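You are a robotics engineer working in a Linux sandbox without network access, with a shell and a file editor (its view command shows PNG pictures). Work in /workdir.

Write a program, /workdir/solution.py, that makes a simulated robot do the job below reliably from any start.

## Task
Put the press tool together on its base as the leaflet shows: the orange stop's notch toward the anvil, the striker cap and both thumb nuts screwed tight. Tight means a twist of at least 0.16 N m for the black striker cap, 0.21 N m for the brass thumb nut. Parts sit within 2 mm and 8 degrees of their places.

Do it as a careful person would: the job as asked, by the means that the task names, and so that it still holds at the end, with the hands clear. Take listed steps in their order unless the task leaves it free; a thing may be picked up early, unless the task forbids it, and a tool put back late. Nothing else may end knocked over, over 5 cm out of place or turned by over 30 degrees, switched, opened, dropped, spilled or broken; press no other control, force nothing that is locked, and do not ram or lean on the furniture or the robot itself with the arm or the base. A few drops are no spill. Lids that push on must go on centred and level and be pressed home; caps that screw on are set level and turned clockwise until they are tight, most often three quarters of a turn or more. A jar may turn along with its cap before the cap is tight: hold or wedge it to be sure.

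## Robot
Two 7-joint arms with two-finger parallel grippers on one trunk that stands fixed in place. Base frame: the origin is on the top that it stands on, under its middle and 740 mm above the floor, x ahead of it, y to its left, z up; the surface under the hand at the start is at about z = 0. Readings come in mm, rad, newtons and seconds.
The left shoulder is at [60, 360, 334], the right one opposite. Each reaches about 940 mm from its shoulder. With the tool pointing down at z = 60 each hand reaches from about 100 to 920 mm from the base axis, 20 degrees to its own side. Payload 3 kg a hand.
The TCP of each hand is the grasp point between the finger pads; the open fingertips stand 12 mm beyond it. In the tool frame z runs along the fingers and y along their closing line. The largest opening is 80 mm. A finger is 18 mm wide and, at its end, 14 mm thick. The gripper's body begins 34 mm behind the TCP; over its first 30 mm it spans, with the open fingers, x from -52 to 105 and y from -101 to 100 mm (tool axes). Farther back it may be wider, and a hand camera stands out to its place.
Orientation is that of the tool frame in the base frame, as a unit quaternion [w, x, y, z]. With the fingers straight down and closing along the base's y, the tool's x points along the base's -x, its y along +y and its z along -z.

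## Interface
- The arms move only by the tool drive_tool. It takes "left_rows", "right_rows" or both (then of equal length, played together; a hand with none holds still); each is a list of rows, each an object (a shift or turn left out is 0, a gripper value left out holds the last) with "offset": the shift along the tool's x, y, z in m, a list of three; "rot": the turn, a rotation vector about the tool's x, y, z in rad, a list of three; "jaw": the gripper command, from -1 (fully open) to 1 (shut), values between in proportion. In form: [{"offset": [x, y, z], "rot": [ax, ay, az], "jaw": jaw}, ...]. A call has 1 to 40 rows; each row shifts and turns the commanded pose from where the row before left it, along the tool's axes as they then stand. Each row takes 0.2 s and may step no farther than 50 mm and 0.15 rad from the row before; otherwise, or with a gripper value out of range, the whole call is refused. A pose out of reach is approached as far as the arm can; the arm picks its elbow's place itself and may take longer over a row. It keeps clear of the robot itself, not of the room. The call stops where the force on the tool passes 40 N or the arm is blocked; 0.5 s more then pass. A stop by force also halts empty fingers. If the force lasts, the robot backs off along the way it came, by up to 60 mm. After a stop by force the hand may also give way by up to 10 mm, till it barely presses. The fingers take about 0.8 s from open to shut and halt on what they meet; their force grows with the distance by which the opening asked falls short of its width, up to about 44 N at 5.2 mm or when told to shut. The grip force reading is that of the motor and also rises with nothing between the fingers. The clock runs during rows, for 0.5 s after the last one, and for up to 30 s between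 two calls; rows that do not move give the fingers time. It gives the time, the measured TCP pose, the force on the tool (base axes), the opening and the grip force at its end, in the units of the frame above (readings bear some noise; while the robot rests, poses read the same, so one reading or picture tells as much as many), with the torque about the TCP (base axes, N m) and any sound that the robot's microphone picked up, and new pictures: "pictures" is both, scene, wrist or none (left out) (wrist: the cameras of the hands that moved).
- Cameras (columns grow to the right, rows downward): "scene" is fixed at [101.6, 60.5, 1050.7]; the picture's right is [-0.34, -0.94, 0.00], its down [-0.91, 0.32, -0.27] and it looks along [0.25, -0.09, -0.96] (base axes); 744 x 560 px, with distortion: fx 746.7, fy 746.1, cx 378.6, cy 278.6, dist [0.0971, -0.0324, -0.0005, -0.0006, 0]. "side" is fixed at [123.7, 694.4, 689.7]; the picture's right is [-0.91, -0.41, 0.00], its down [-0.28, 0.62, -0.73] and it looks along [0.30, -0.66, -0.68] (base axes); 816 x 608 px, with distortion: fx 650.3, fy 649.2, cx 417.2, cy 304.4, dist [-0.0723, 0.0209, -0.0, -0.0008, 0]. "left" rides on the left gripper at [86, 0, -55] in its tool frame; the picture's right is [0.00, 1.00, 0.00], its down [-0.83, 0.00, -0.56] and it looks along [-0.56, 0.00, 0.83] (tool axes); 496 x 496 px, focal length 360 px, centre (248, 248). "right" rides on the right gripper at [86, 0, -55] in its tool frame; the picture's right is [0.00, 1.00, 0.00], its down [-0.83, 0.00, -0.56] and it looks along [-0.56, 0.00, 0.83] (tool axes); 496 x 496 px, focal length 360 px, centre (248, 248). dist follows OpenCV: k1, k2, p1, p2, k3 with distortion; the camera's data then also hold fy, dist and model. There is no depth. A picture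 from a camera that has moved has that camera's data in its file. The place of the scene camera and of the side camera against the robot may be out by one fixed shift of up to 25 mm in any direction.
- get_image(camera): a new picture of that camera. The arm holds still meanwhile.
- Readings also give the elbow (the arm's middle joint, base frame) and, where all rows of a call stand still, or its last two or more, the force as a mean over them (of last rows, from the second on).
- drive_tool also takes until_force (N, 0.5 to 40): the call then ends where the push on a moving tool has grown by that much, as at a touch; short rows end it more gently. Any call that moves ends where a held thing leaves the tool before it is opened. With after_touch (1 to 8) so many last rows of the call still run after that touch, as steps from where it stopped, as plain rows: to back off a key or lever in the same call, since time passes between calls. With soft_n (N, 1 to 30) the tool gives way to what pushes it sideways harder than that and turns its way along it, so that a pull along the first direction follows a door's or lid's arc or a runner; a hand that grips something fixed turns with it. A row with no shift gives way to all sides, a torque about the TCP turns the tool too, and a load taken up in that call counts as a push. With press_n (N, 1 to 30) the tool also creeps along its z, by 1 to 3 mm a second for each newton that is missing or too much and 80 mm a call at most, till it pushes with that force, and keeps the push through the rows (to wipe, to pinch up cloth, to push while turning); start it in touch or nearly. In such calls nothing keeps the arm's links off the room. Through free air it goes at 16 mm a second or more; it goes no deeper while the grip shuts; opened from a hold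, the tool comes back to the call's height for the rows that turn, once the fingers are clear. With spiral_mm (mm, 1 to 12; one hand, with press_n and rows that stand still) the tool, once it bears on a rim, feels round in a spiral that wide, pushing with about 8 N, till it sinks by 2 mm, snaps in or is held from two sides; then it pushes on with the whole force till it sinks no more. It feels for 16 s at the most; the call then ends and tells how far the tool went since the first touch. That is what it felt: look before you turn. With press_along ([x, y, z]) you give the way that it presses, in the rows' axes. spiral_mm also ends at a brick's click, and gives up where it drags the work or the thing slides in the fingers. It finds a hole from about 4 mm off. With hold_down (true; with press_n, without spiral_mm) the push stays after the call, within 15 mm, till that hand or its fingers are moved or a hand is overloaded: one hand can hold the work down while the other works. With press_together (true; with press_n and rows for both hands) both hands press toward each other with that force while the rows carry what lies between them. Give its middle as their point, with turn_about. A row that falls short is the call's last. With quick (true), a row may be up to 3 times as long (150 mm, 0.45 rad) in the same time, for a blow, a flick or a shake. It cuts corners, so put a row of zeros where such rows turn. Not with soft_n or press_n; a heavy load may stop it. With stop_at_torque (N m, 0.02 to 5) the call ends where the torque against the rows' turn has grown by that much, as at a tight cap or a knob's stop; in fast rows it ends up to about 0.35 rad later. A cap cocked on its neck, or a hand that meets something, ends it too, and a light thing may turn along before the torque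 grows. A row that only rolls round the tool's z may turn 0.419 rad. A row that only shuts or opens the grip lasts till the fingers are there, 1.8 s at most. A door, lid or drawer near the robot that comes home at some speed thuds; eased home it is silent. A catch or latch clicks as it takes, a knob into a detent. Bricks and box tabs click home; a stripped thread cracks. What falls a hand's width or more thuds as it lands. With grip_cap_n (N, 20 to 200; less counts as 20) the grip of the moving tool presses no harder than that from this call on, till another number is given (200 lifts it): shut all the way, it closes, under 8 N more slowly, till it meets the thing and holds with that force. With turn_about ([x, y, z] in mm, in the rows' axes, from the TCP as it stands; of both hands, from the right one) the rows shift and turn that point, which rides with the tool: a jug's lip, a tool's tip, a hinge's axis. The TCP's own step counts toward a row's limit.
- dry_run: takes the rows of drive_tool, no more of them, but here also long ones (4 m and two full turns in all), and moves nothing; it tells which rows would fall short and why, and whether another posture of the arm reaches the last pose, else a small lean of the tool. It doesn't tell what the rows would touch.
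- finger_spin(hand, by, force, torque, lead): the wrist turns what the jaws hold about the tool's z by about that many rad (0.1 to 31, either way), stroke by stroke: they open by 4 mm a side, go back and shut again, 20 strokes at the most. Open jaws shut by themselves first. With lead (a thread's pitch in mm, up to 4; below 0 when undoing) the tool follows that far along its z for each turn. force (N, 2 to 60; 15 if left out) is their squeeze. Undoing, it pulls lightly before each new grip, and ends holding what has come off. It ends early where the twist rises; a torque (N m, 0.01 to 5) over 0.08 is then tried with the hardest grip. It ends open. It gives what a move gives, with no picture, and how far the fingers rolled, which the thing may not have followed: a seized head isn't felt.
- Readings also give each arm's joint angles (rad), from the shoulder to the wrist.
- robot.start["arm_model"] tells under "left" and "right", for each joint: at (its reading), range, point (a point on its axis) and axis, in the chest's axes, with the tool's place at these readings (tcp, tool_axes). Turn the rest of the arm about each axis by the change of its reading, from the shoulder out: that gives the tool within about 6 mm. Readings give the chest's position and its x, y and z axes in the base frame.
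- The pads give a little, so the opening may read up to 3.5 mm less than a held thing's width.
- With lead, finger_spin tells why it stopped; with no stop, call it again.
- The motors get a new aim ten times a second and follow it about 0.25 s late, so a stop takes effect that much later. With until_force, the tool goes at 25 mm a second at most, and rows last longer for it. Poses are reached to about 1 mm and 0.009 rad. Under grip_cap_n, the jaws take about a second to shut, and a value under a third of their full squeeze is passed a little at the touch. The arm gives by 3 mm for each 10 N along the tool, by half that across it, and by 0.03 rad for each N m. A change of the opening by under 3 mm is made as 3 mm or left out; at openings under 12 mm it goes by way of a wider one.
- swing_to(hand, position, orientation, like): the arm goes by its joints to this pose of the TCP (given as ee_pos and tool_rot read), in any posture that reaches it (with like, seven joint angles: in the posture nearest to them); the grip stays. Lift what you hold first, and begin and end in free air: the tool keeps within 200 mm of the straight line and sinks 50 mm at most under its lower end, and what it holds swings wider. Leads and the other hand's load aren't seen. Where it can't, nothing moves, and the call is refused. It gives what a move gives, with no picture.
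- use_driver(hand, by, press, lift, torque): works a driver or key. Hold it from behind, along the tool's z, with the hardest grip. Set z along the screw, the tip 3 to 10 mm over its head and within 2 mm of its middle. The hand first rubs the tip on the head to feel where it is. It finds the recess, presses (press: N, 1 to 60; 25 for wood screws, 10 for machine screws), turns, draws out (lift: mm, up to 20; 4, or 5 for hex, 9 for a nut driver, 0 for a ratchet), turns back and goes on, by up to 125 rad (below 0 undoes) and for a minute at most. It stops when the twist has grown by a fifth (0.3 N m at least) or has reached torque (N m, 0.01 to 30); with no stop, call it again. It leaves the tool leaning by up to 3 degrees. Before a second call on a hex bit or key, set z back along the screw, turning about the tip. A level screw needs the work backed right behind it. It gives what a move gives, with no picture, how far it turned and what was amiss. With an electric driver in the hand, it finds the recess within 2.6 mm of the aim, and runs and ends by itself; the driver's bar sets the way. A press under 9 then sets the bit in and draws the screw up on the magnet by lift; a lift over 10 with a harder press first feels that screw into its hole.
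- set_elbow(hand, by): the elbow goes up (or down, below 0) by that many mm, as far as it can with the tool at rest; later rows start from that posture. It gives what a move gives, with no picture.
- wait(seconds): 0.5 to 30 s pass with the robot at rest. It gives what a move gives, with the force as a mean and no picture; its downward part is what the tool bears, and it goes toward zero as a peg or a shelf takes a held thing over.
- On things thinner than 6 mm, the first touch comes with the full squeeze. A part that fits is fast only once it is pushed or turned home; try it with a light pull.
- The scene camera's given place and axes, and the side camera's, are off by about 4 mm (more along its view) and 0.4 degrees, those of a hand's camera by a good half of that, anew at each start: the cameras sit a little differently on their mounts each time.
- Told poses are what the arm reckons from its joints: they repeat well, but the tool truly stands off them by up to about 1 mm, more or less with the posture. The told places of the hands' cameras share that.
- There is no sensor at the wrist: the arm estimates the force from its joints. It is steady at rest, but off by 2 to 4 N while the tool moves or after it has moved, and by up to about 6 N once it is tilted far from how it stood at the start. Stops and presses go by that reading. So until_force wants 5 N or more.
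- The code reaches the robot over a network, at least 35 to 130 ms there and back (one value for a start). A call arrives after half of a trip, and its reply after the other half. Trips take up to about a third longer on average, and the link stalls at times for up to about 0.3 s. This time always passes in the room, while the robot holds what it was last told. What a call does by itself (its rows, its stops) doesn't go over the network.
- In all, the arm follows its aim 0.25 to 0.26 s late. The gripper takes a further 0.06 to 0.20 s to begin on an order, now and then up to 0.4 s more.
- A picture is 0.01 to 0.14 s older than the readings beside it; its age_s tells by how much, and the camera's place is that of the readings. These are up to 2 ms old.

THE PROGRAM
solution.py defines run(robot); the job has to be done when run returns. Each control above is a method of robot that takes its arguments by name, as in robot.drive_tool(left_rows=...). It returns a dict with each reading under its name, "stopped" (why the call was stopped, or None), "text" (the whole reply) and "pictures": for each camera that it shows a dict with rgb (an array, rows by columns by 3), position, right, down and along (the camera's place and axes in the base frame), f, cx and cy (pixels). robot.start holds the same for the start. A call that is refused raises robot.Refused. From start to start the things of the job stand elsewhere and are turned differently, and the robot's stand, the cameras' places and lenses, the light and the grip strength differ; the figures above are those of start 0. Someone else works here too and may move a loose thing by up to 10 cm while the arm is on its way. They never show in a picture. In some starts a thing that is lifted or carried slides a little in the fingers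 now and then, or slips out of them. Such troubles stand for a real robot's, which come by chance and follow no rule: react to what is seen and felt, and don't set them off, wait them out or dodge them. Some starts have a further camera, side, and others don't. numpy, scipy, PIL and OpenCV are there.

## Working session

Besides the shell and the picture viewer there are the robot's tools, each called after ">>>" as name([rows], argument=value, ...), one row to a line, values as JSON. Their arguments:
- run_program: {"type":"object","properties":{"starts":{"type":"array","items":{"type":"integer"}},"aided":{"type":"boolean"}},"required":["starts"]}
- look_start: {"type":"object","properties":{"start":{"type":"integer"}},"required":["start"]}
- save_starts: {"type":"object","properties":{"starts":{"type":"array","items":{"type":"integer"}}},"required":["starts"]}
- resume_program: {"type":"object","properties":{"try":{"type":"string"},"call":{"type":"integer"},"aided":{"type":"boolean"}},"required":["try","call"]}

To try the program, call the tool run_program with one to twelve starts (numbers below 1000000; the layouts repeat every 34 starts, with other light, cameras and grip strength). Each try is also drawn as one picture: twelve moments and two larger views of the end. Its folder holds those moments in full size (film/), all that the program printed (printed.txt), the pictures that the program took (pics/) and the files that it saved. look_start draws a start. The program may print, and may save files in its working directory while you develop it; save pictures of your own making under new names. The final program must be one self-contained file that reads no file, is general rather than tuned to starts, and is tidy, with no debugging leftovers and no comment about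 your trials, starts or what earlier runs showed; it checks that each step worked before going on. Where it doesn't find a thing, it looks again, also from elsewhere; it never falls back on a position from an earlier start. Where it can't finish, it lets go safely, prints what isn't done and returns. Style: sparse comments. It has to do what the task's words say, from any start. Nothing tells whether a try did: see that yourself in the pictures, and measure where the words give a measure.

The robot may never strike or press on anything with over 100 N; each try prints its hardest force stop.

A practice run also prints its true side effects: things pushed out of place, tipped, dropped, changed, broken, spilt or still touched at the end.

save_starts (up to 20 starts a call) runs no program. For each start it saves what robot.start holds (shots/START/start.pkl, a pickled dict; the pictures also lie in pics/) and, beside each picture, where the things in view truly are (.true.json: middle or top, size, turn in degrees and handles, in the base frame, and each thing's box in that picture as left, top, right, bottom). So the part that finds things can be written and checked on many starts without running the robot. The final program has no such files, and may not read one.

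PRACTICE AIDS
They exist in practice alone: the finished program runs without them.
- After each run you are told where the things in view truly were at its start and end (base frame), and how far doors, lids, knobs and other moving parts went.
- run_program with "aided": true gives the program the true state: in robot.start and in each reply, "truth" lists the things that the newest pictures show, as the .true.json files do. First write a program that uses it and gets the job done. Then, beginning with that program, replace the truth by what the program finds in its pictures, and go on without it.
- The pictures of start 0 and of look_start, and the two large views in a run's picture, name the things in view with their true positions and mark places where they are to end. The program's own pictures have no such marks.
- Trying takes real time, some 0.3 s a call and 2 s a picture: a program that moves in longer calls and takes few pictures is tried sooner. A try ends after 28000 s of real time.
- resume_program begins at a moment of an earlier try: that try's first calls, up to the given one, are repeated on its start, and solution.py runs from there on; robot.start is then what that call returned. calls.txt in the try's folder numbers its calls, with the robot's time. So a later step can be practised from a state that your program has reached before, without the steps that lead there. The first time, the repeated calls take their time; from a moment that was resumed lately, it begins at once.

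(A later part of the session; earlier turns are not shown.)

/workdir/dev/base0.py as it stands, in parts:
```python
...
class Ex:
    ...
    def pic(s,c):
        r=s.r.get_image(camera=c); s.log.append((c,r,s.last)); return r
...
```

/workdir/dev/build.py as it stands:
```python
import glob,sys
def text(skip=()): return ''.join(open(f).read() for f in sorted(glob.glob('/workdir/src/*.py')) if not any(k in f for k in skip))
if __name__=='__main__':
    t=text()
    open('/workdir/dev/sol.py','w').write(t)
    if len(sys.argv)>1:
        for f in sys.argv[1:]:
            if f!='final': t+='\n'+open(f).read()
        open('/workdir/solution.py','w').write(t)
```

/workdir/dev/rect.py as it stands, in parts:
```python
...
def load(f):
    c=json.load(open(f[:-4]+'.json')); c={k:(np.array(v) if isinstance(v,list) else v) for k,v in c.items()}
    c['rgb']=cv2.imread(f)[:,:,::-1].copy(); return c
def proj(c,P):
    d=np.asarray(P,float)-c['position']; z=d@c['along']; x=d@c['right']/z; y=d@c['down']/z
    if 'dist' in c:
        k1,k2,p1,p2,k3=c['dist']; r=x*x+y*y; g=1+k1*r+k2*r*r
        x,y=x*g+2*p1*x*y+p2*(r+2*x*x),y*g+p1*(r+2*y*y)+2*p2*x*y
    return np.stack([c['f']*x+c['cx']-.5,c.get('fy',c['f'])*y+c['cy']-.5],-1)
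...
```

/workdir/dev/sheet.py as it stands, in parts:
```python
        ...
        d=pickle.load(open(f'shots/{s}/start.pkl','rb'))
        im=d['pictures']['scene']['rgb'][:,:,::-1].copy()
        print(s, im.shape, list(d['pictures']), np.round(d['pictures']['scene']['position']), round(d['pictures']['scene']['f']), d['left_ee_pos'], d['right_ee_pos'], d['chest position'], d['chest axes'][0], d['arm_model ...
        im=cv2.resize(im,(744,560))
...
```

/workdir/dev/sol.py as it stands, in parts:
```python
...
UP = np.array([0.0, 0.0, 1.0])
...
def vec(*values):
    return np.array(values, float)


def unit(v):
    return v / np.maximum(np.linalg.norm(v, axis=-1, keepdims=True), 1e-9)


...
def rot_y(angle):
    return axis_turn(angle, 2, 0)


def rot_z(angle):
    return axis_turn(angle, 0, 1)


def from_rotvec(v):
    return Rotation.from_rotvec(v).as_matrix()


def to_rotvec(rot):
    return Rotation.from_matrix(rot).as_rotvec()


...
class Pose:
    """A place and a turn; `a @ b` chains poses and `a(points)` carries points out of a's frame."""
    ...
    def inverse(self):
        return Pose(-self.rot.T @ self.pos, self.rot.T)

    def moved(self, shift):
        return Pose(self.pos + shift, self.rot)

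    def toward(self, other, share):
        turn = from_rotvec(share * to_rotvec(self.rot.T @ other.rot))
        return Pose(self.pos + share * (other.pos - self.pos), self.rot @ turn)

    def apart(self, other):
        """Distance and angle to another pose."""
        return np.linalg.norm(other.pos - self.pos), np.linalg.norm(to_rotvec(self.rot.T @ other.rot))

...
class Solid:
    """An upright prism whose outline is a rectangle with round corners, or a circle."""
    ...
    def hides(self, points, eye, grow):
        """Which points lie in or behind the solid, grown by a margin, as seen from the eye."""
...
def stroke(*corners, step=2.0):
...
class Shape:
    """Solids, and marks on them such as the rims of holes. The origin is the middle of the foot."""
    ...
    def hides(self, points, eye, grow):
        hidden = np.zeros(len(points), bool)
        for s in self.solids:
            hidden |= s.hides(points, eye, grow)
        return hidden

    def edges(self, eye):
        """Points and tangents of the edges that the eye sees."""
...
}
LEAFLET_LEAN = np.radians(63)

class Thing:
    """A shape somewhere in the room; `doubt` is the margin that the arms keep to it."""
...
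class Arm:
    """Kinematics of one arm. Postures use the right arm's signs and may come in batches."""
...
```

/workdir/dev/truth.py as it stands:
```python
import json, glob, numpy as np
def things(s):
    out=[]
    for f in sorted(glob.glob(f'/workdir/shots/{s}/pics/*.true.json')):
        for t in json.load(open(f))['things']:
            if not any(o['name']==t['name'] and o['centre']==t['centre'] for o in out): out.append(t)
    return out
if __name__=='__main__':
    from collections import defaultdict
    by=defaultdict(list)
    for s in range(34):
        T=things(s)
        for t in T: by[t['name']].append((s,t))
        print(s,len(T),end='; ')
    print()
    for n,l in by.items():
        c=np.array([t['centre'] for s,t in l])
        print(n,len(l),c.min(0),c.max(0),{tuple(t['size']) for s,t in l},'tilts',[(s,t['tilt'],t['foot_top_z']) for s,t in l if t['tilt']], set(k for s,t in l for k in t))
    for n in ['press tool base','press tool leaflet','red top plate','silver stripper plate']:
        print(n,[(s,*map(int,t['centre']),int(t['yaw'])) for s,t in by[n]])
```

View /workdir/view/a.png

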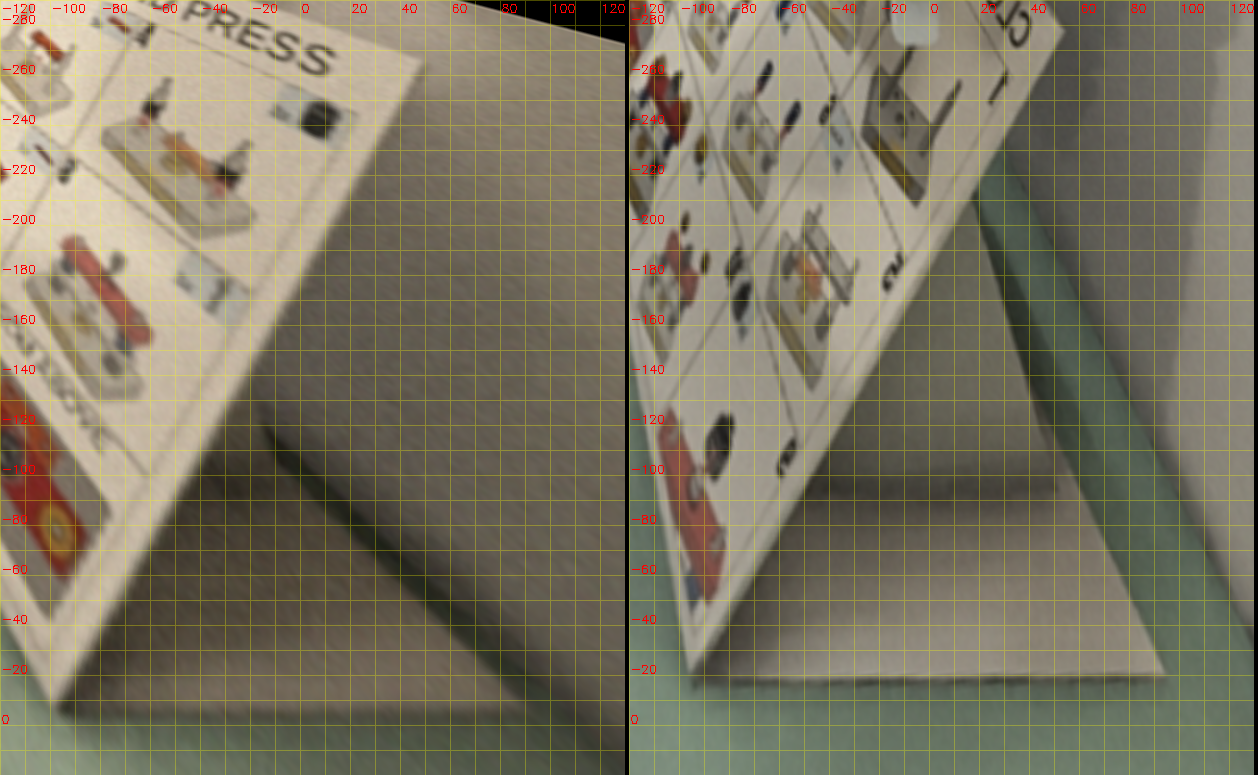

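```bash
cd /workdir; sed -i 's/LEAFLET_LEAN = np.radians(63)/LEAFLET_LEAN = np.radians(62)/' src/10_shapes.py; cat > src/30_picture.py <<'E'


# ---------------------------------------------------------------- pictures and edge fitting

def sample(image, pixels, outside=0):
    """Image values at pixel positions of any batch shape."""
    flat = pixels.reshape(-1, 2).astype(np.float32)
    count = len(flat)
    flat = np.resize(flat, (count // 1024 + 1, 1024, 2))
    values = cv2.remap(image, flat, None, cv2.INTER_LINEAR, borderValue=(outside,) * 4)
    return values.reshape((-1,) + image.shape[2:])[:count].reshape(pixels.shape[:-1] + image.shape[2:])


def told_place(data):
    return Pose(data["position"], Rotation.from_matrix(np.c_[data["right"], data["down"], data["along"]]).as_matrix())


class Picture:
    """A camera picture with its colours taken relative to the green table top."""

    def __init__(self, data, place=None, table=None):
        self.place = place or told_place(data)
        self.focal = vec(data["f"], data.get("fy", data["f"]))
        self.centre = vec(data["cx"], data["cy"]) - 0.5
        self.dist = data.get("dist")
        self.rgb = np.asarray(data["rgb"], np.float32)
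        self.size = vec(*self.rgb.shape[1::-1])
        self.blockers = []
        smooth = cv2.GaussianBlur(self.rgb, (0, 0), 1.0)
        self.table = self.table_colour(smooth, table)
        log = np.log((smooth + 8) / (self.table + 8))
        self.red, self.blue, self.light = log[..., 0] - log[..., 1], log[..., 2] - log[..., 1], log[..., 1]
        r, g, b = cv2.split(cv2.GaussianBlur(self.rgb, (0, 0), 0.8) / self.table)
        channels = cv2.merge([(r + g + b) / 3, 1.5 * (r - g), 1.5 * (b - g)])
        dx, dy = (cv2.Scharr(channels, -1, *order) / 32 for order in ((1, 0), (0, 1)))
        self.tensor = cv2.merge([(dx * dx).sum(2), (dx * dy).sum(2), (dy * dy).sum(2)])

    def table_colour(self, smooth, known):
        pixels = np.mgrid[2:self.size[0]:5, 2:self.size[1]:5].reshape(2, -1).T
        spots = self.onto(pixels, 0.0)
        colours = sample(smooth, pixels[(spots[:, 0] > -60) & (spots[:, 0] < 740) & (spots[:, 1] > -1050)])
        chroma = np.log((colours[:, [0, 2]] + 8) / (colours[:, 1:2] + 8))
        if known is None:
            green = (chroma.mean(1) < -0.08) & (np.abs(chroma[:, 0] - chroma[:, 1]) < 0.25)
        else:
            green = np.linalg.norm(chroma - np.log((known[[0, 2]] + 8) / (known[1] + 8)), axis=1) < 0.06
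        green &= colours[:, 1] > 50
        self.sees_table = green.sum() > 300
        if not self.sees_table:
            return vec(135, 148, 127).astype(np.float32) if known is None else known
        level = np.median(colours[green, 1])
        red, blue = (level + 8) * np.exp(np.median(chroma[green], 0)) - 8
        return vec(red, level, blue).astype(np.float32)

    def project(self, points):
        local = (points - self.place.pos) @ self.place.rot
        depth = local[..., 2:]
        plane = np.where(depth > 0.3 * np.linalg.norm(local, axis=-1, keepdims=True),
                         local[..., :2] / np.maximum(depth, 1e-3), 9.0)
        return plane * self.stretch(plane) * self.focal + self.centre

    def stretch(self, plane):
        if self.dist is None:
            return 1.0
        r2 = np.minimum((plane ** 2).sum(-1, keepdims=True), 2.6)
        return 1 + self.dist[0] * r2 + self.dist[1] * r2 ** 2

    def rays(self, pixels):
        plane = seen = (np.asarray(pixels, float) - self.centre) / self.focal
        for _ in range(5):
            plane = seen / self.stretch(plane)
        return np.concatenate([plane, np.ones_like(plane[..., :1])], -1) @ self.place.rot.T

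    def onto(self, pixels, z):
        """Where the pixels' rays meet a level plane."""
        rays = self.rays(pixels)
        return self.place.pos + rays * (z - self.place.pos[2]) / np.minimum(rays[..., 2:], -1e-3)

    def inside(self, pixels, margin=3):
        return ((pixels > margin) & (pixels < self.size - 1 - margin)).all(-1)

    def shows(self, points, others=()):
        """Which points lie in the frame and behind neither the robot nor the other things."""
        shown = self.inside(self.project(points))
        for thing in itertools.chain(self.blockers, others):
            shown &= ~thing.hides(points, self.place.pos)
        return shown

    def mm_per_pixel(self, point):
        return max((point - self.place.pos) @ self.place.rot[:, 2], 1.0) / self.focal[0]

    def edge_strength(self, pixels, normals):
        """Colour change across the given edge normals, less the change along them."""
        xx, xy, yy = np.moveaxis(sample(self.tensor, pixels), -1, 0)
        nx, ny = normals[..., 0], normals[..., 1]
        across = np.maximum(xx * nx * nx + 2 * xy * nx * ny + yy * ny * ny, 0)
        return np.sqrt(across) - np.sqrt(np.maximum(xx + yy - across, 0))

    def edges_of(self, shape, pose, others=()):
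        """The visible edge points of a shape, their pixels and their normals in the picture."""
        points, tangents = shape.edges(pose.inverse()(self.place.pos))
        points, tangents = pose(points), tangents @ pose.rot.T
        shown = self.shows(points, others)
        points, tangents = points[shown], tangents[shown]
        pixels = self.project(points)
        along = unit(self.project(points + 0.1 * tangents) - pixels)
        return points, pixels, np.c_[along[:, 1], -along[:, 0]]

    def find_edges(self, pixels, normals, reach):
        """Offsets in pixels to the nearest strong edges along the normals, and a weight for each."""
        steps = np.arange(-reach, reach + 0.01, 0.5)
        profile = self.edge_strength(pixels[:, None] + steps[:, None] * normals[:, None], normals[:, None])
        left, peak, right = profile[:, :-2], profile[:, 1:-1], profile[:, 2:]
        merit = np.where((peak >= left) & (peak > right), np.sqrt(np.clip(peak, 0, 0.25)), 0)
        merit = merit * np.exp(-0.5 * (steps[1:-1] / (0.6 * reach)) ** 2)
        best = np.arange(len(pixels)), merit.argmax(1)
        left, peak, right = left[best], peak[best], right[best]
        offset = steps[1:-1][best[1]] + 0.25 * (left - right) / np.minimum(left - 2 * peak + right, -1e-6)
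        weight = np.clip((peak - 0.008) / 0.03, 0, 1) * (merit[best] > 0)
        return np.where(weight > 0, offset, 0), weight


def freedoms(shifts=(), turns=()):
    """Directions in which a fit may move a thing, each scaled by how far it is likely to go."""
    return np.array([np.r_[s, 0, 0, 0] for s in shifts] + [np.r_[0, 0, 0, t] for t in turns], float).T


def on_table(shape, spread=20.0):
    return freedoms(spread * np.eye(3)[:2], [] if shape.round else [UP * spread / shape.radius])


class Fit:
    """Moves a shape until its edges lie on edges of the pictures.

    `share` is the part of the visible edge points that found an edge, `count` their number
    and `error` the likely error along each freedom, as a part of its scale.
    """

    def __init__(self, shape, pose, pictures, free, others=(), reaches=(8, 5, 3, 2.5), pivot=None, anchor=None):
        pivot = shape.height / 2 * UP if pivot is None else pivot
        anchor = anchor or pose
        centre = anchor(pivot)
        state = np.linalg.pinv(free) @ np.r_[pose(pivot) - centre, to_rotvec(pose.rot @ anchor.rot.T)]
        for reach in np.repeat(reaches, 2):
            rows, offsets, weights = [], [], []
            for picture in pictures:
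                points, pixels, normals = picture.edges_of(shape, pose, others)
                offset, weight = picture.find_edges(pixels, normals, reach)
                slope = np.stack([((picture.project(points + 0.1 * e) - pixels) * normals).sum(1) * 10 for e in np.eye(3)], 1)
                rows.append(np.c_[slope, np.cross(points - pose(pivot), slope)] @ free)
                offsets.append(offset)
                weights.append(weight)
            rows, offsets, weights = map(np.concatenate, (rows, offsets, weights))
            step = np.zeros(len(state))
            for scale in reach * vec(0.5, 0.35, 0.25, 0.25):
                trust = weights / (1 + ((offsets - rows @ step) / scale) ** 2) ** 2 / (2 * scale) ** 2
                normal = rows.T @ (rows * trust[:, None]) + np.eye(len(state))
                step = np.linalg.solve(normal, rows.T @ (trust * offsets) - state)
            state += step
            change = free @ state
            rot = from_rotvec(change[3:]) @ anchor.rot
            pose = Pose(centre + change[:3] - rot @ pivot, rot)
        self.pose, self.count = pose, len(offsets)
        self.share = (np.minimum(2 * weights, 1) * (np.abs(offsets - rows @ step) < 1.1)).sum() / max(self.count, 1)
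        self.error = np.sqrt(np.diag(np.linalg.inv(normal)))


def slide(shape, pose, pictures, shifts, others=()):
    """The shift, of those given, that lays the shape's edges best on the pictures' edges, and its score."""
    total, count = np.zeros(len(shifts)), 1e-9
    for picture in pictures:
        points, _, normals = picture.edges_of(shape, pose, others)
        every = len(points) // 90 + 1
        points, normals = points[::every], normals[::every]
        strength = picture.edge_strength(picture.project(points + shifts[:, None]), normals)
        total += np.tanh(strength / 0.04).sum(1)
        count += len(points)
    return pose.moved(shifts[total.argmax()]), total.max() / count


def grid(radius, step, axes=np.eye(3)[:2]):
    line = np.arange(-int(radius / step), int(radius / step) + 1) * step
    cells = np.stack(np.meshgrid(*[line] * len(axes)), -1).reshape(-1, len(axes))
    return cells[np.linalg.norm(cells, axis=1) <= radius] @ np.asarray(axes)
E
cat > src/40_hand.py <<'E'


# ---------------------------------------------------------------- hands

CAMERA_MOUNT = Pose((86, 0, -55), rot_y(-np.arcsin(0.5623)) @ rot_z(np.pi / 2))
PAD_HALF, PAD_BACK, PAD_ROOT, PAD_TIP = 8.7, 10.5, -4.8, 11.5
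OPEN = 80.0


def pad_edges(gap):
    """The finger pads' straight edges in the tool's frame."""
    marks = []
    for s in (1, -1):
        face, back = s * gap / 2, s * (gap / 2 + PAD_BACK)
        inset = s * (gap / 2 + 2)
        marks += [stroke((PAD_HALF - 0.9, inset, PAD_TIP), (PAD_HALF - 0.9, back - s, PAD_TIP), step=0.7),
                  stroke((PAD_HALF, back, PAD_TIP - 3), (PAD_HALF, back, PAD_ROOT + 1), step=0.7),
                  stroke((PAD_HALF - 2, back, PAD_ROOT), (1 - PAD_HALF, back, PAD_ROOT), step=0.7),
                  stroke((-PAD_HALF, back - s, PAD_ROOT), (-PAD_HALF, inset - s, PAD_ROOT), step=0.7),
                  stroke((-PAD_HALF, face, PAD_ROOT + 1), (-PAD_HALF, face, PAD_ROOT + 5), step=0.7)]
    return Shape([], marks)


def finger_shape(gap):
    return Shape([Solid(half, (outer - inner) / 2, 0, z0, z1, y=s * (gap + inner + outer) / 2) for s in (1, -1)
                  for half, inner, outer, z0, z1 in ((9, 0, 15.5, -5, 12), (10, 9, 22, -14, -4), (10.5, 12, 27, -34, -13))])


class Hand:
    """One arm with its gripper and camera."""

    def __init__(self, rig, name):
        self.rig, self.name = rig, name
        self.arm = Arm(rig.reading["arm_model"][name], rig.reading["chest position"])
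        self.aim = self.pose
        self.mount = CAMERA_MOUNT
        self.table = None
        self.load = None

    def read(self, key):
        return np.array(self.rig.reading[f"{self.name}_{key}"], float)

    @property
    def pose(self):
        return Pose(self.read("ee_pos"), Rotation.from_quat(np.roll(self.read("tool_rot"), -1)).as_matrix())

    @property
    def q(self):
        return self.read("joint angles") * self.arm.signs

    @property
    def gap(self):
        return float(self.read("finger_gap"))

    def rows(self, start, poses, step):
        rows = []
        for goal in poses:
            length, angle = start.apart(goal)
            count = int(max(length / step, angle / 0.13)) + 1
            for i in range(count):
                a, b = start.toward(goal, i / count), start.toward(goal, (i + 1) / count)
                change = a.inverse() @ b
                rows.append({"offset": (change.pos / 1000).tolist(), "rot": to_rotvec(change.rot).tolist()})
            start = goal
        return rows

    def drive(self, rows, goal=None, **options):
        """Plays rows; returns why they stopped early, or None."""
        for first in range(0, len(rows), 40):
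            stopped = self.rig.call("drive_tool", **{f"{self.name}_rows": rows[first:first + 40]}, **options)
            if stopped:
                break
        self.aim = self.pose if stopped or goal is None or goal.apart(self.pose)[0] > 8 else goal
        return stopped

    def move(self, *poses, step=30.0, gap=None, **options):
        """Goes through poses on straight lines."""
        rows = self.rows(self.aim, poses, step)
        if gap is not None:
            rows[0]["jaw"] = 1 - gap / 40
        return self.drive(rows, poses[-1], **options)

    def shift(self, by, **options):
        return self.move(self.aim.moved(by), **options)

    def settle(self, pose, tolerance=0.3, point=(0, 0, 0), tries=4):
        """Corrects the aim until a point of the tool stands where the pose puts it."""
        for attempt in range(tries):
            now = self.pose
            miss = pose(point) - now(point)
            turn = to_rotvec(pose.rot @ now.rot.T)
            if np.linalg.norm(miss * (1, 1, 0.5)) < tolerance and (attempt or np.linalg.norm(turn) < 0.008):
                break
            turn = turn * (attempt == 0 or np.linalg.norm(turn) > 0.012)
            rot = from_rotvec(turn) @ self.aim.rot
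            if self.move(Pose(self.aim(point) + miss - rot @ point, rot), step=10.0):
                break

    def set_jaws(self, gap, force=200):
        return self.drive([{"jaw": 1 - gap / 40}], self.aim, grip_cap_n=force)

    def swing(self, q):
        pose = self.arm.tool(q)
        stopped = self.rig.call("swing_to", hand=self.name, position=pose.pos.tolist(), like=(q * self.arm.signs).tolist(),
                                orientation=np.roll(Rotation.from_matrix(pose.rot).as_quat(), 1).tolist())
        self.aim = self.pose if stopped else pose
        return stopped

    def picture(self, data=None):
        """A picture whose camera place follows from the tool's; `tool` holds the tool's pose."""
        data = data or self.rig.robot.get_image(camera=self.name)["pictures"][self.name]
        tool = Pose(self.read("ee_pos"), told_place(data).rot @ CAMERA_MOUNT.rot.T)
        picture = Picture(data, tool @ self.mount, self.table)
        if picture.sees_table:
            self.table = picture.table
        picture.tool = tool
        picture.blockers = [Thing("fingers", tool, shape=finger_shape(self.gap))]
        return picture
E
cat > dev/log.py <<'E'


# ---- development logging
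import pickle as _pk, time as _tm, os as _os, sys as _sys
_LOG = open('log.txt', 'w', buffering=1)
_T0 = _tm.time()
np.set_printoptions(precision=2, suppress=True, linewidth=200)
def log(*a): print(*a, file=_LOG)
class Spy:
    def __init__(s, robot):
        s._r = robot; s.start = robot.start; s.Refused = robot.Refused; s.n = 0; s.last = robot.start
        _os.makedirs('rec', exist_ok=True)
    def __getattr__(s, name):
        f = getattr(s._r, name)
        def g(**kw):
            try: r = f(**kw)
            except s.Refused as e:
                log('  REFUSED', name, e); raise
            s.n += 1
            if name == 'get_image':
                c = kw['camera']
                p = dict(r['pictures'][c]); p['rgb'] = cv2.imencode('.png', p['rgb'])[1]
                _pk.dump((c, p, {k: v for k, v in s.last.items() if k not in ('pictures', 'text', 'truth', 'arm_model')}, r.get('truth')), open(f'rec/{s.n:04d}_{c}.pkl', 'wb'))
                log(f'  #{s.n} pic {c}')
            elif name == 'dry_run': log(f'  #{s.n} dry', r['text'])
            else:
                s.last = r
                h = kw.get('hand') or ('left' if 'left_rows' in kw else 'right')
                o = {k: v for k, v in kw.items() if k not in ('hand', 'left_rows', 'right_rows', 'position', 'orientation', 'like')}
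                extra = {k: v for k, v in r.items() if not k.startswith(('left', 'right', 'chest')) and k not in ('text', 'pictures', 'time', 'truth') and v is not None}
                log(f"  #{s.n} t{r['time']} {name[:5]} {h[0]}", r[h + '_ee_pos'], 'F', r[h + '_ft_force'], 'Tz', r[h + '_torque'][2], 'gap', r[h + '_finger_gap'], r[h + '_grip_force'], o or '', extra or '')
            return r
        return g
E
cat >> dev/tw.py <<'E'
import glob, os
class FakeRig:
    def __init__(s,reading): s.reading=reading
_S0=None
def rec(path):
    global _S0
    _S0=_S0 or start(0)
    c,p,reading,truth=pickle.load(open(path,'rb')); p['rgb']=cv2.imdecode(p['rgb'],1)
    reading=dict(reading,arm_model=_S0['arm_model'])
    return c,p,reading,truth
def draw(pic,things,others=(),scale=1,col=(0,255,255),im=None):
    if im is None: im=cv2.resize(pic.rgb.astype(np.uint8)[:,:,::-1],None,fx=scale,fy=scale,interpolation=cv2.INTER_CUBIC)
    for t in things:
        _,px,n=pic.edges_of(t.shape,t.pose,[o for o in others if o is not t])
        for u in (px+.5)*scale-.5: im[int(round(u[1])),int(round(u[0]))]=col
    return im
E
python3 - <<'E'
import re
s=open('/workdir/src/10_shapes.py').read()
open('/workdir/src/10_shapes.py','w').write(s)
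E
python3 dev/build.py; cat > /tmp/p.py <<'E'
import sys; sys.path.insert(0,'dev')
from tw import *
import sol
from scipy.optimize import minimize
pics=[]
for s in range(34):
    d=start(s)
    for h in('left','right'): pics.append((s,h,Picture(d['pictures'][h],CAMERA_MOUNT,np.float32([130,140,125]))))
def cal(p):
    sh=pad_edges(80); P,sc=slide(sh,Pose(),[p],grid(6,.7,np.eye(3)))
    return Fit(sh,P,[p],freedoms(5*np.eye(3)),reaches=(4,3,2.5),pivot=np.zeros(3))
F=[cal(p) for s,h,p in pics]
X=np.array([f.pose.pos for f in F]); print(X.mean(0),X.std(0),np.abs(X).max(0),np.percentile([f.share for f in F],[0,10,50,100]),F[0].error*5)
R=[]
for (s,h,p),f in zip(pics,F):
    _,px,n=p.edges_of(pad_edges(80),f.pose); o,w=p.find_edges(px,n,3)
    if len(o)==sum(len(m[0]) for m in pad_edges(80).marks): R.append(np.where(w>.5,o,np.nan))
R=np.nanmedian(R,0); i=0
for m in pad_edges(80).marks: print(R[i:i+len(m[0])]); i+=len(m[0])
ims=[draw(pics[k][2],[Thing('x',F[k].pose,shape=pad_edges(80))],scale=3)[960:1400] for k in (1,8,11)]
cv2.imwrite('view/a.png',np.vstack(ims))
E
python3 /tmp/p.py
```

```text
[-2.14  0.06  0.61] [2.14 1.38 2.37] [6.03 3.81 6.09] [0.41 0.48 0.59 0.64] [0.13 0.08 0.09]
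[0.04 0.09 0.13 0.22 0.3  0.27 0.38 0.41 0.45 0.53]
[-0.18 -0.15 -0.13 -0.09 -0.08 -0.06 -0.05 -0.02  0.03  0.04  0.05  0.05  0.07  0.08  0.14  0.18  0.16]
[-0.08 -0.06 -0.06 -0.07 -0.05 -0.04 -0.04 -0.05  0.01 -0.02 -0.03 -0.06 -0.05 -0.06  0.   -0.01 -0.06 -0.06 -0.04 -0.04]
[ 0.47  0.45  0.49  0.46  0.28  0.17  0.15  0.06  0.09  0.04  0.02 -0.16]
[-2.06 -2.03 -2.06 -1.9  -1.98]
[-0.05  0.03 -0.05 -0.06 -0.09 -0.1  -0.11 -0.22 -0.29 -0.36]
[ 0.14  0.09  0.08  0.09  0.04  0.08  0.04  0.01  0.01  0.02  0.   -0.03 -0.04 -0.01 -0.02 -0.04 -0.04]
[-0.05 -0.06 -0.02 -0.01  0.02  0.01 -0.    0.01 -0.02 -0.    0.01  0.   -0.03  0.02  0.04  0.02 -0.    0.03  0.03  0.06]
[-1.05 -0.74 -0.62 -0.55 -0.53 -0.47 -0.29 -0.2  -0.16 -0.12 -0.29  0.06]
[2.17 2.05 2.01 2.01 1.94]
```

```bash
cd /workdir; ls; ls src dev runs; wc -l src/*.py dev/*.py
```

```text
dev
pics
runs
shots
solution.py
src
start0
view
dev:
base0.py
build.py
log.py
map.py
mont.py
rect.py
sheet.py
sol.py
truth.py
tw.py

runs:
003_start4
004_start4
005_start4
006_start5

src:
00_head.py
10_shapes.py
20_arm.py
25_plan.py
30_picture.py
40_hand.py
  103 src/00_head.py
  165 src/10_shapes.py
   94 src/20_arm.py
  195 src/25_plan.py
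  184 src/30_picture.py
  118 src/40_hand.py
   31 dev/base0.py
    9 dev/build.py
   33 dev/log.py
   20 dev/map.py
   15 dev/mont.py
   30 dev/rect.py
   12 dev/sheet.py
  859 dev/sol.py
   20 dev/truth.py
   41 dev/tw.py
 1929 total
```

```bash
cd /workdir; cat src/00_head.py src/10_shapes.py
```

```text
"""Puts the press tool together on its base, in the leaflet's order.

Lengths are in mm and angles in rad, in the robot's base frame unless a name says otherwise.
"""
import heapq
import itertools

import cv2
import numpy as np
from scipy.spatial.transform import Rotation

UP = np.array([0.0, 0.0, 1.0])
TOOL_DOWN = np.diag([-1.0, 1.0, -1.0])


class Trouble(Exception):
    """A step that did not work out."""


def vec(*values):
    return np.array(values, float)


def unit(v):
    return v / np.maximum(np.linalg.norm(v, axis=-1, keepdims=True), 1e-9)


def wrap(angle, period=2 * np.pi):
    return (angle + period / 2) % period - period / 2


def axis_turn(angle, i, j):
    angle = np.asarray(angle, float)
    rot = np.zeros(angle.shape + (3, 3))
    rot[..., 3 - i - j, 3 - i - j] = 1
    rot[..., i, i] = rot[..., j, j] = np.cos(angle)
    rot[..., j, i] = np.sin(angle)
    rot[..., i, j] = -rot[..., j, i]
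    return rot


def rot_x(angle):
    return axis_turn(angle, 1, 2)


def rot_y(angle):
    return axis_turn(angle, 2, 0)


def rot_z(angle):
    return axis_turn(angle, 0, 1)


def from_rotvec(v):
    return Rotation.from_rotvec(v).as_matrix()


def to_rotvec(rot):
    return Rotation.from_matrix(rot).as_rotvec()


def apply(rot, v):
    return (rot @ np.asarray(v, float)[..., None])[..., 0]


class Pose:
    """A place and a turn; `a @ b` chains poses and `a(points)` carries points out of a's frame."""

    def __init__(self, pos=(0, 0, 0), rot=None):
        self.pos = np.array(pos, float)
        self.rot = np.eye(3) if rot is None else np.array(rot, float)

    def __matmul__(self, other):
        return Pose(self(other.pos), self.rot @ other.rot)

    def __call__(self, points):
        return np.asarray(points, float) @ self.rot.T + self.pos

    def inverse(self):
        return Pose(-self.rot.T @ self.pos, self.rot.T)

    def moved(self, shift):
        return Pose(self.pos + shift, self.rot)

    def toward(self, other, share):
        turn = from_rotvec(share * to_rotvec(self.rot.T @ other.rot))
        return Pose(self.pos + share * (other.pos - self.pos), self.rot @ turn)

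    def apart(self, other):
        """Distance and angle to another pose."""
        return np.linalg.norm(other.pos - self.pos), np.linalg.norm(to_rotvec(self.rot.T @ other.rot))

    @property
    def yaw(self):
        return np.arctan2(self.rot[1, 0], self.rot[0, 0])

    @property
    def tilt(self):
        return np.arccos(np.clip(self.rot[2, 2], -1, 1))


def flat_pose(x, y, z=0.0, yaw=0.0):
    return Pose((x, y, z), rot_z(yaw))


# ---------------------------------------------------------------- shapes

class Solid:
    """An upright prism whose outline is a rectangle with round corners, or a circle."""

    def __init__(self, half_x, half_y, corner, z0, z1, x=0.0, y=0.0, bevel=0.5):
        self.centre = vec(x, y, (z0 + z1) / 2)
        self.half = vec(half_x, half_y, (z1 - z0) / 2)
        self.corner, self.bevel, self.z0, self.z1 = corner, bevel, z0, z1
        self.round = corner == half_x == half_y

    def distance(self, points):
        d = np.abs(points - self.centre) - self.half
        dx, dy, dz = d[..., 0] + self.corner, d[..., 1] + self.corner, d[..., 2]
        side = np.hypot(np.maximum(dx, 0), np.maximum(dy, 0)) + np.minimum(np.maximum(dx, dy), 0) - self.corner
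        return np.hypot(np.maximum(side, 0), np.maximum(dz, 0)) + np.minimum(np.maximum(side, dz), 0)

    def hides(self, points, eye, grow):
        """Which points lie in or behind the solid, grown by a margin, as seen from the eye."""
        start, ray = points - self.centre, eye - points + 1e-9
        half = self.half + grow - (0 if self.round else 0.3 * self.corner * vec(1, 1, 0))
        a, b = (-half - start) / ray, (half - start) / ray
        enter, leave = np.maximum(np.minimum(a, b).max(1), 0), np.minimum(np.maximum(a, b).min(1), 1)
        hidden = enter < leave
        if self.round:
            nearest = -(start[:, :2] * ray[:, :2]).sum(1) / (ray[:, :2] ** 2).sum(1)
            at = start + np.clip(nearest, enter, np.maximum(enter, leave))[:, None] * ray
            hidden &= np.hypot(at[:, 0], at[:, 1]) < half[0]
        return hidden

    def outline(self, step):
        """Points round the outline at z = 0, with their outward normals."""
        core = self.half[:2] - self.corner
        points, normals = [], []
        for k, signs in enumerate(((1, 1), (-1, 1), (-1, -1), (1, -1))):
            count = max(int(self.corner * np.pi / 2 / step + 0.5), 5 if self.round else 1)
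            angle = (k + (np.arange(count) + 0.5) / count) * np.pi / 2
            arc = np.c_[np.cos(angle), np.sin(angle)]
            count = int(2 * core[k % 2] / step)
            out = rot_z((k + 1) * np.pi / 2)[:2, 0]
            run = np.outer((np.arange(count) + 0.5) / max(count, 1) * 2 * core[k % 2], (-out[1], out[0]))
            points += [core * signs + self.corner * arc, core * signs + self.corner * out + run]
            normals += [arc, np.tile(out, (count, 1))]
        points, normals = np.concatenate(points) + self.centre[:2], np.concatenate(normals)
        return np.c_[points, np.zeros(len(points))], np.c_[normals, np.zeros(len(points))]

    def silhouette(self, eye, step):
        """Points and tangents of the outer contour as seen from the eye."""
        ring, out = self.outline(step)
        facing = ((eye - ring) * out).sum(1)
        points, tangents = [], []
        for z, up in ((self.z1, 1), (self.z0, -1)):
            height = (eye[2] - z) * up
            on = facing * height < 0
            normal = unit(abs(height) * out[on] + np.abs(facing[on, None]) * up * UP)
            points.append(ring[on] + z * UP + self.bevel * (normal - out[on] - up * UP))
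            tangents.append(np.cross(UP, out[on]))
        away = np.hypot(*(eye - self.centre)[:2])
        if self.round and away > self.corner:
            bearing = np.arctan2(*(eye - self.centre)[1::-1])
            view = max(away / np.linalg.norm(eye - self.centre), 0.2)
            heights = np.arange(self.z0 + 1.5, self.z1 - 1, step / view)
            for side in (1, -1):
                foot = self.centre * (1, 1, 0) + self.corner * rot_z(bearing + side * np.arccos(self.corner / away))[:, 0]
                points.append(foot + np.outer(heights, UP))
                tangents.append(np.tile(UP, (len(heights), 1)))
        return np.concatenate(points), np.concatenate(tangents)


def drum(radius, z0, z1, x=0.0, y=0.0, bevel=0.5):
    return Solid(radius, radius, radius, z0, z1, x, y, bevel)


def circle(radius, z, x=0.0, y=0.0):
    ring, out = drum(radius, 0, 0, x, y).outline(2.0)
    return ring + z * UP, np.cross(UP, out)


def stroke(*corners, step=2.0):
    points, tangents = [], []
    for a, b in zip(np.array(corners[:-1], float), np.array(corners[1:], float)):
        count = max(int(np.linalg.norm(b - a) / step), 2)
        points.append(a + np.outer((np.arange(count) + 0.5) / count, b - a))
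        tangents.append(np.tile(unit(b - a), (count, 1)))
    return np.concatenate(points), np.concatenate(tangents)


class Shape:
    """Solids, and marks on them such as the rims of holes. The origin is the middle of the foot."""

    def __init__(self, solids, marks=(), step=2.0, cut=None):
        self.solids, self.marks, self.step, self.cut = solids, marks, step, cut
        self.height = max((s.z1 for s in solids), default=0)
        self.radius = max((np.hypot(*s.centre[:2]) + np.hypot(*(s.half[:2] - s.corner)) + s.corner
                           for s in solids), default=0)
        self.round = all(s.round and not s.centre[:2].any() for s in solids)

    def distance(self, points):
        return np.min([s.distance(points) for s in self.solids], axis=0)

    def hides(self, points, eye, grow):
        hidden = np.zeros(len(points), bool)
        for s in self.solids:
            hidden |= s.hides(points, eye, grow)
        return hidden

    def edges(self, eye):
        """Points and tangents of the edges that the eye sees."""
        parts = [s.silhouette(eye, self.step) for s in self.solids] + list(self.marks)
        points, tangents = (np.concatenate(column) for column in zip(*parts))
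        shown = ~self.hides(points, eye, -0.9)
        if self.cut:
            shown &= self.cut.distance(points) > 0
        return points[shown], tangents[shown]


POST_X, POST_TOP, BASE_TOP = 60.0, 122.0, 20.0
DOWEL_X, DOWEL_Y = 24.0, 36.0

SHAPES = {
    "base": Shape(
        [Solid(85, 52, 6, 0, BASE_TOP, bevel=1.0)]
        + [drum(r, z0, z1, s * POST_X) for s in (1, -1) for r, z0, z1 in ((8, BASE_TOP, 100), (5, 100, POST_TOP))],
        [stroke((-25, -36, BASE_TOP), (25, -36, BASE_TOP), (0, -48, BASE_TOP), (-25, -36, BASE_TOP)),
         circle(16.4, BASE_TOP)] + [circle(5.3, BASE_TOP, s * DOWEL_X, DOWEL_Y) for s in (1, -1)], step=3.0),
    "anvil": Shape([drum(15, 0, 22, bevel=1.0)], [circle(10, 22)]),
    "dowel": Shape([drum(4, 0, 34, bevel=1.0)], [circle(4, 33.2)], step=1.2),
    "stop": Shape([Solid(36, 11, 0.5, 0, 12)],
                  [stroke((-11, -10, 12), (0, -2, 12), (11, -10, 12))] + [circle(5, 12, s * DOWEL_X) for s in (1, -1)],
                  cut=Solid(12, 1, 0, -1, 13, y=-11)),
    "collar": Shape([drum(13, 0, 26)], [circle(9, 26)]),
    "stripper": Shape([Solid(78, 18, 6, 0, 8)], [circle(7, 8)] + [circle(9.3, 8, s * POST_X) for s in (1, -1)], step=3.0),
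    "spring": Shape([drum(13, 0, 32)], [circle(8.7, 32)]),
    "plate": Shape([Solid(80, 23, 7, 0, 14), drum(14, 14, 20)], [circle(9.3, 14, s * POST_X) for s in (1, -1)], step=3.0),
    "punch": Shape([drum(6, 0, 57), drum(10, 57, 67)], step=1.5),
    "cap": Shape([drum(19, 0, 22, bevel=1.0), drum(10, 22, 32)]),
    "nut": Shape([drum(16, 3, 16), drum(10, 0, 3)], [circle(5.7, 16)]),
    "block": Shape([Solid(70, 23, 3, 0, 20)], step=3.0),
    "rack": Shape([Solid(6, 105, 0.5, 0, 14, x=s * 30) for s in (1, -1)]
                  + [Solid(24, 6, 0.5, 0, 8, y=s * 90) for s in (1, -1)], step=4.0),
    "leaflet": Shape([Solid(210, 148.5, 0.5, -4, 0, y=148.5)], step=8.0),
}
LEAFLET_LEAN = np.radians(62)


class Thing:
    """A shape somewhere in the room; `doubt` is the margin that the arms keep to it."""

    def __init__(self, kind, pose, doubt=2.0, shape=None):
        self.kind, self.pose, self.doubt = kind, pose, doubt
        self.shape = shape or SHAPES[kind]
        self.fitted = False

    @property
    def middle(self):
        return self.pose(self.shape.height / 2 * UP)

    def distance(self, points):
        return self.shape.distance(self.pose.inverse()(points)) - self.doubt

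    def hides(self, points, eye, grow=1.0):
        inverse = self.pose.inverse()
        return self.shape.hides(inverse(points), inverse(eye), grow)
```

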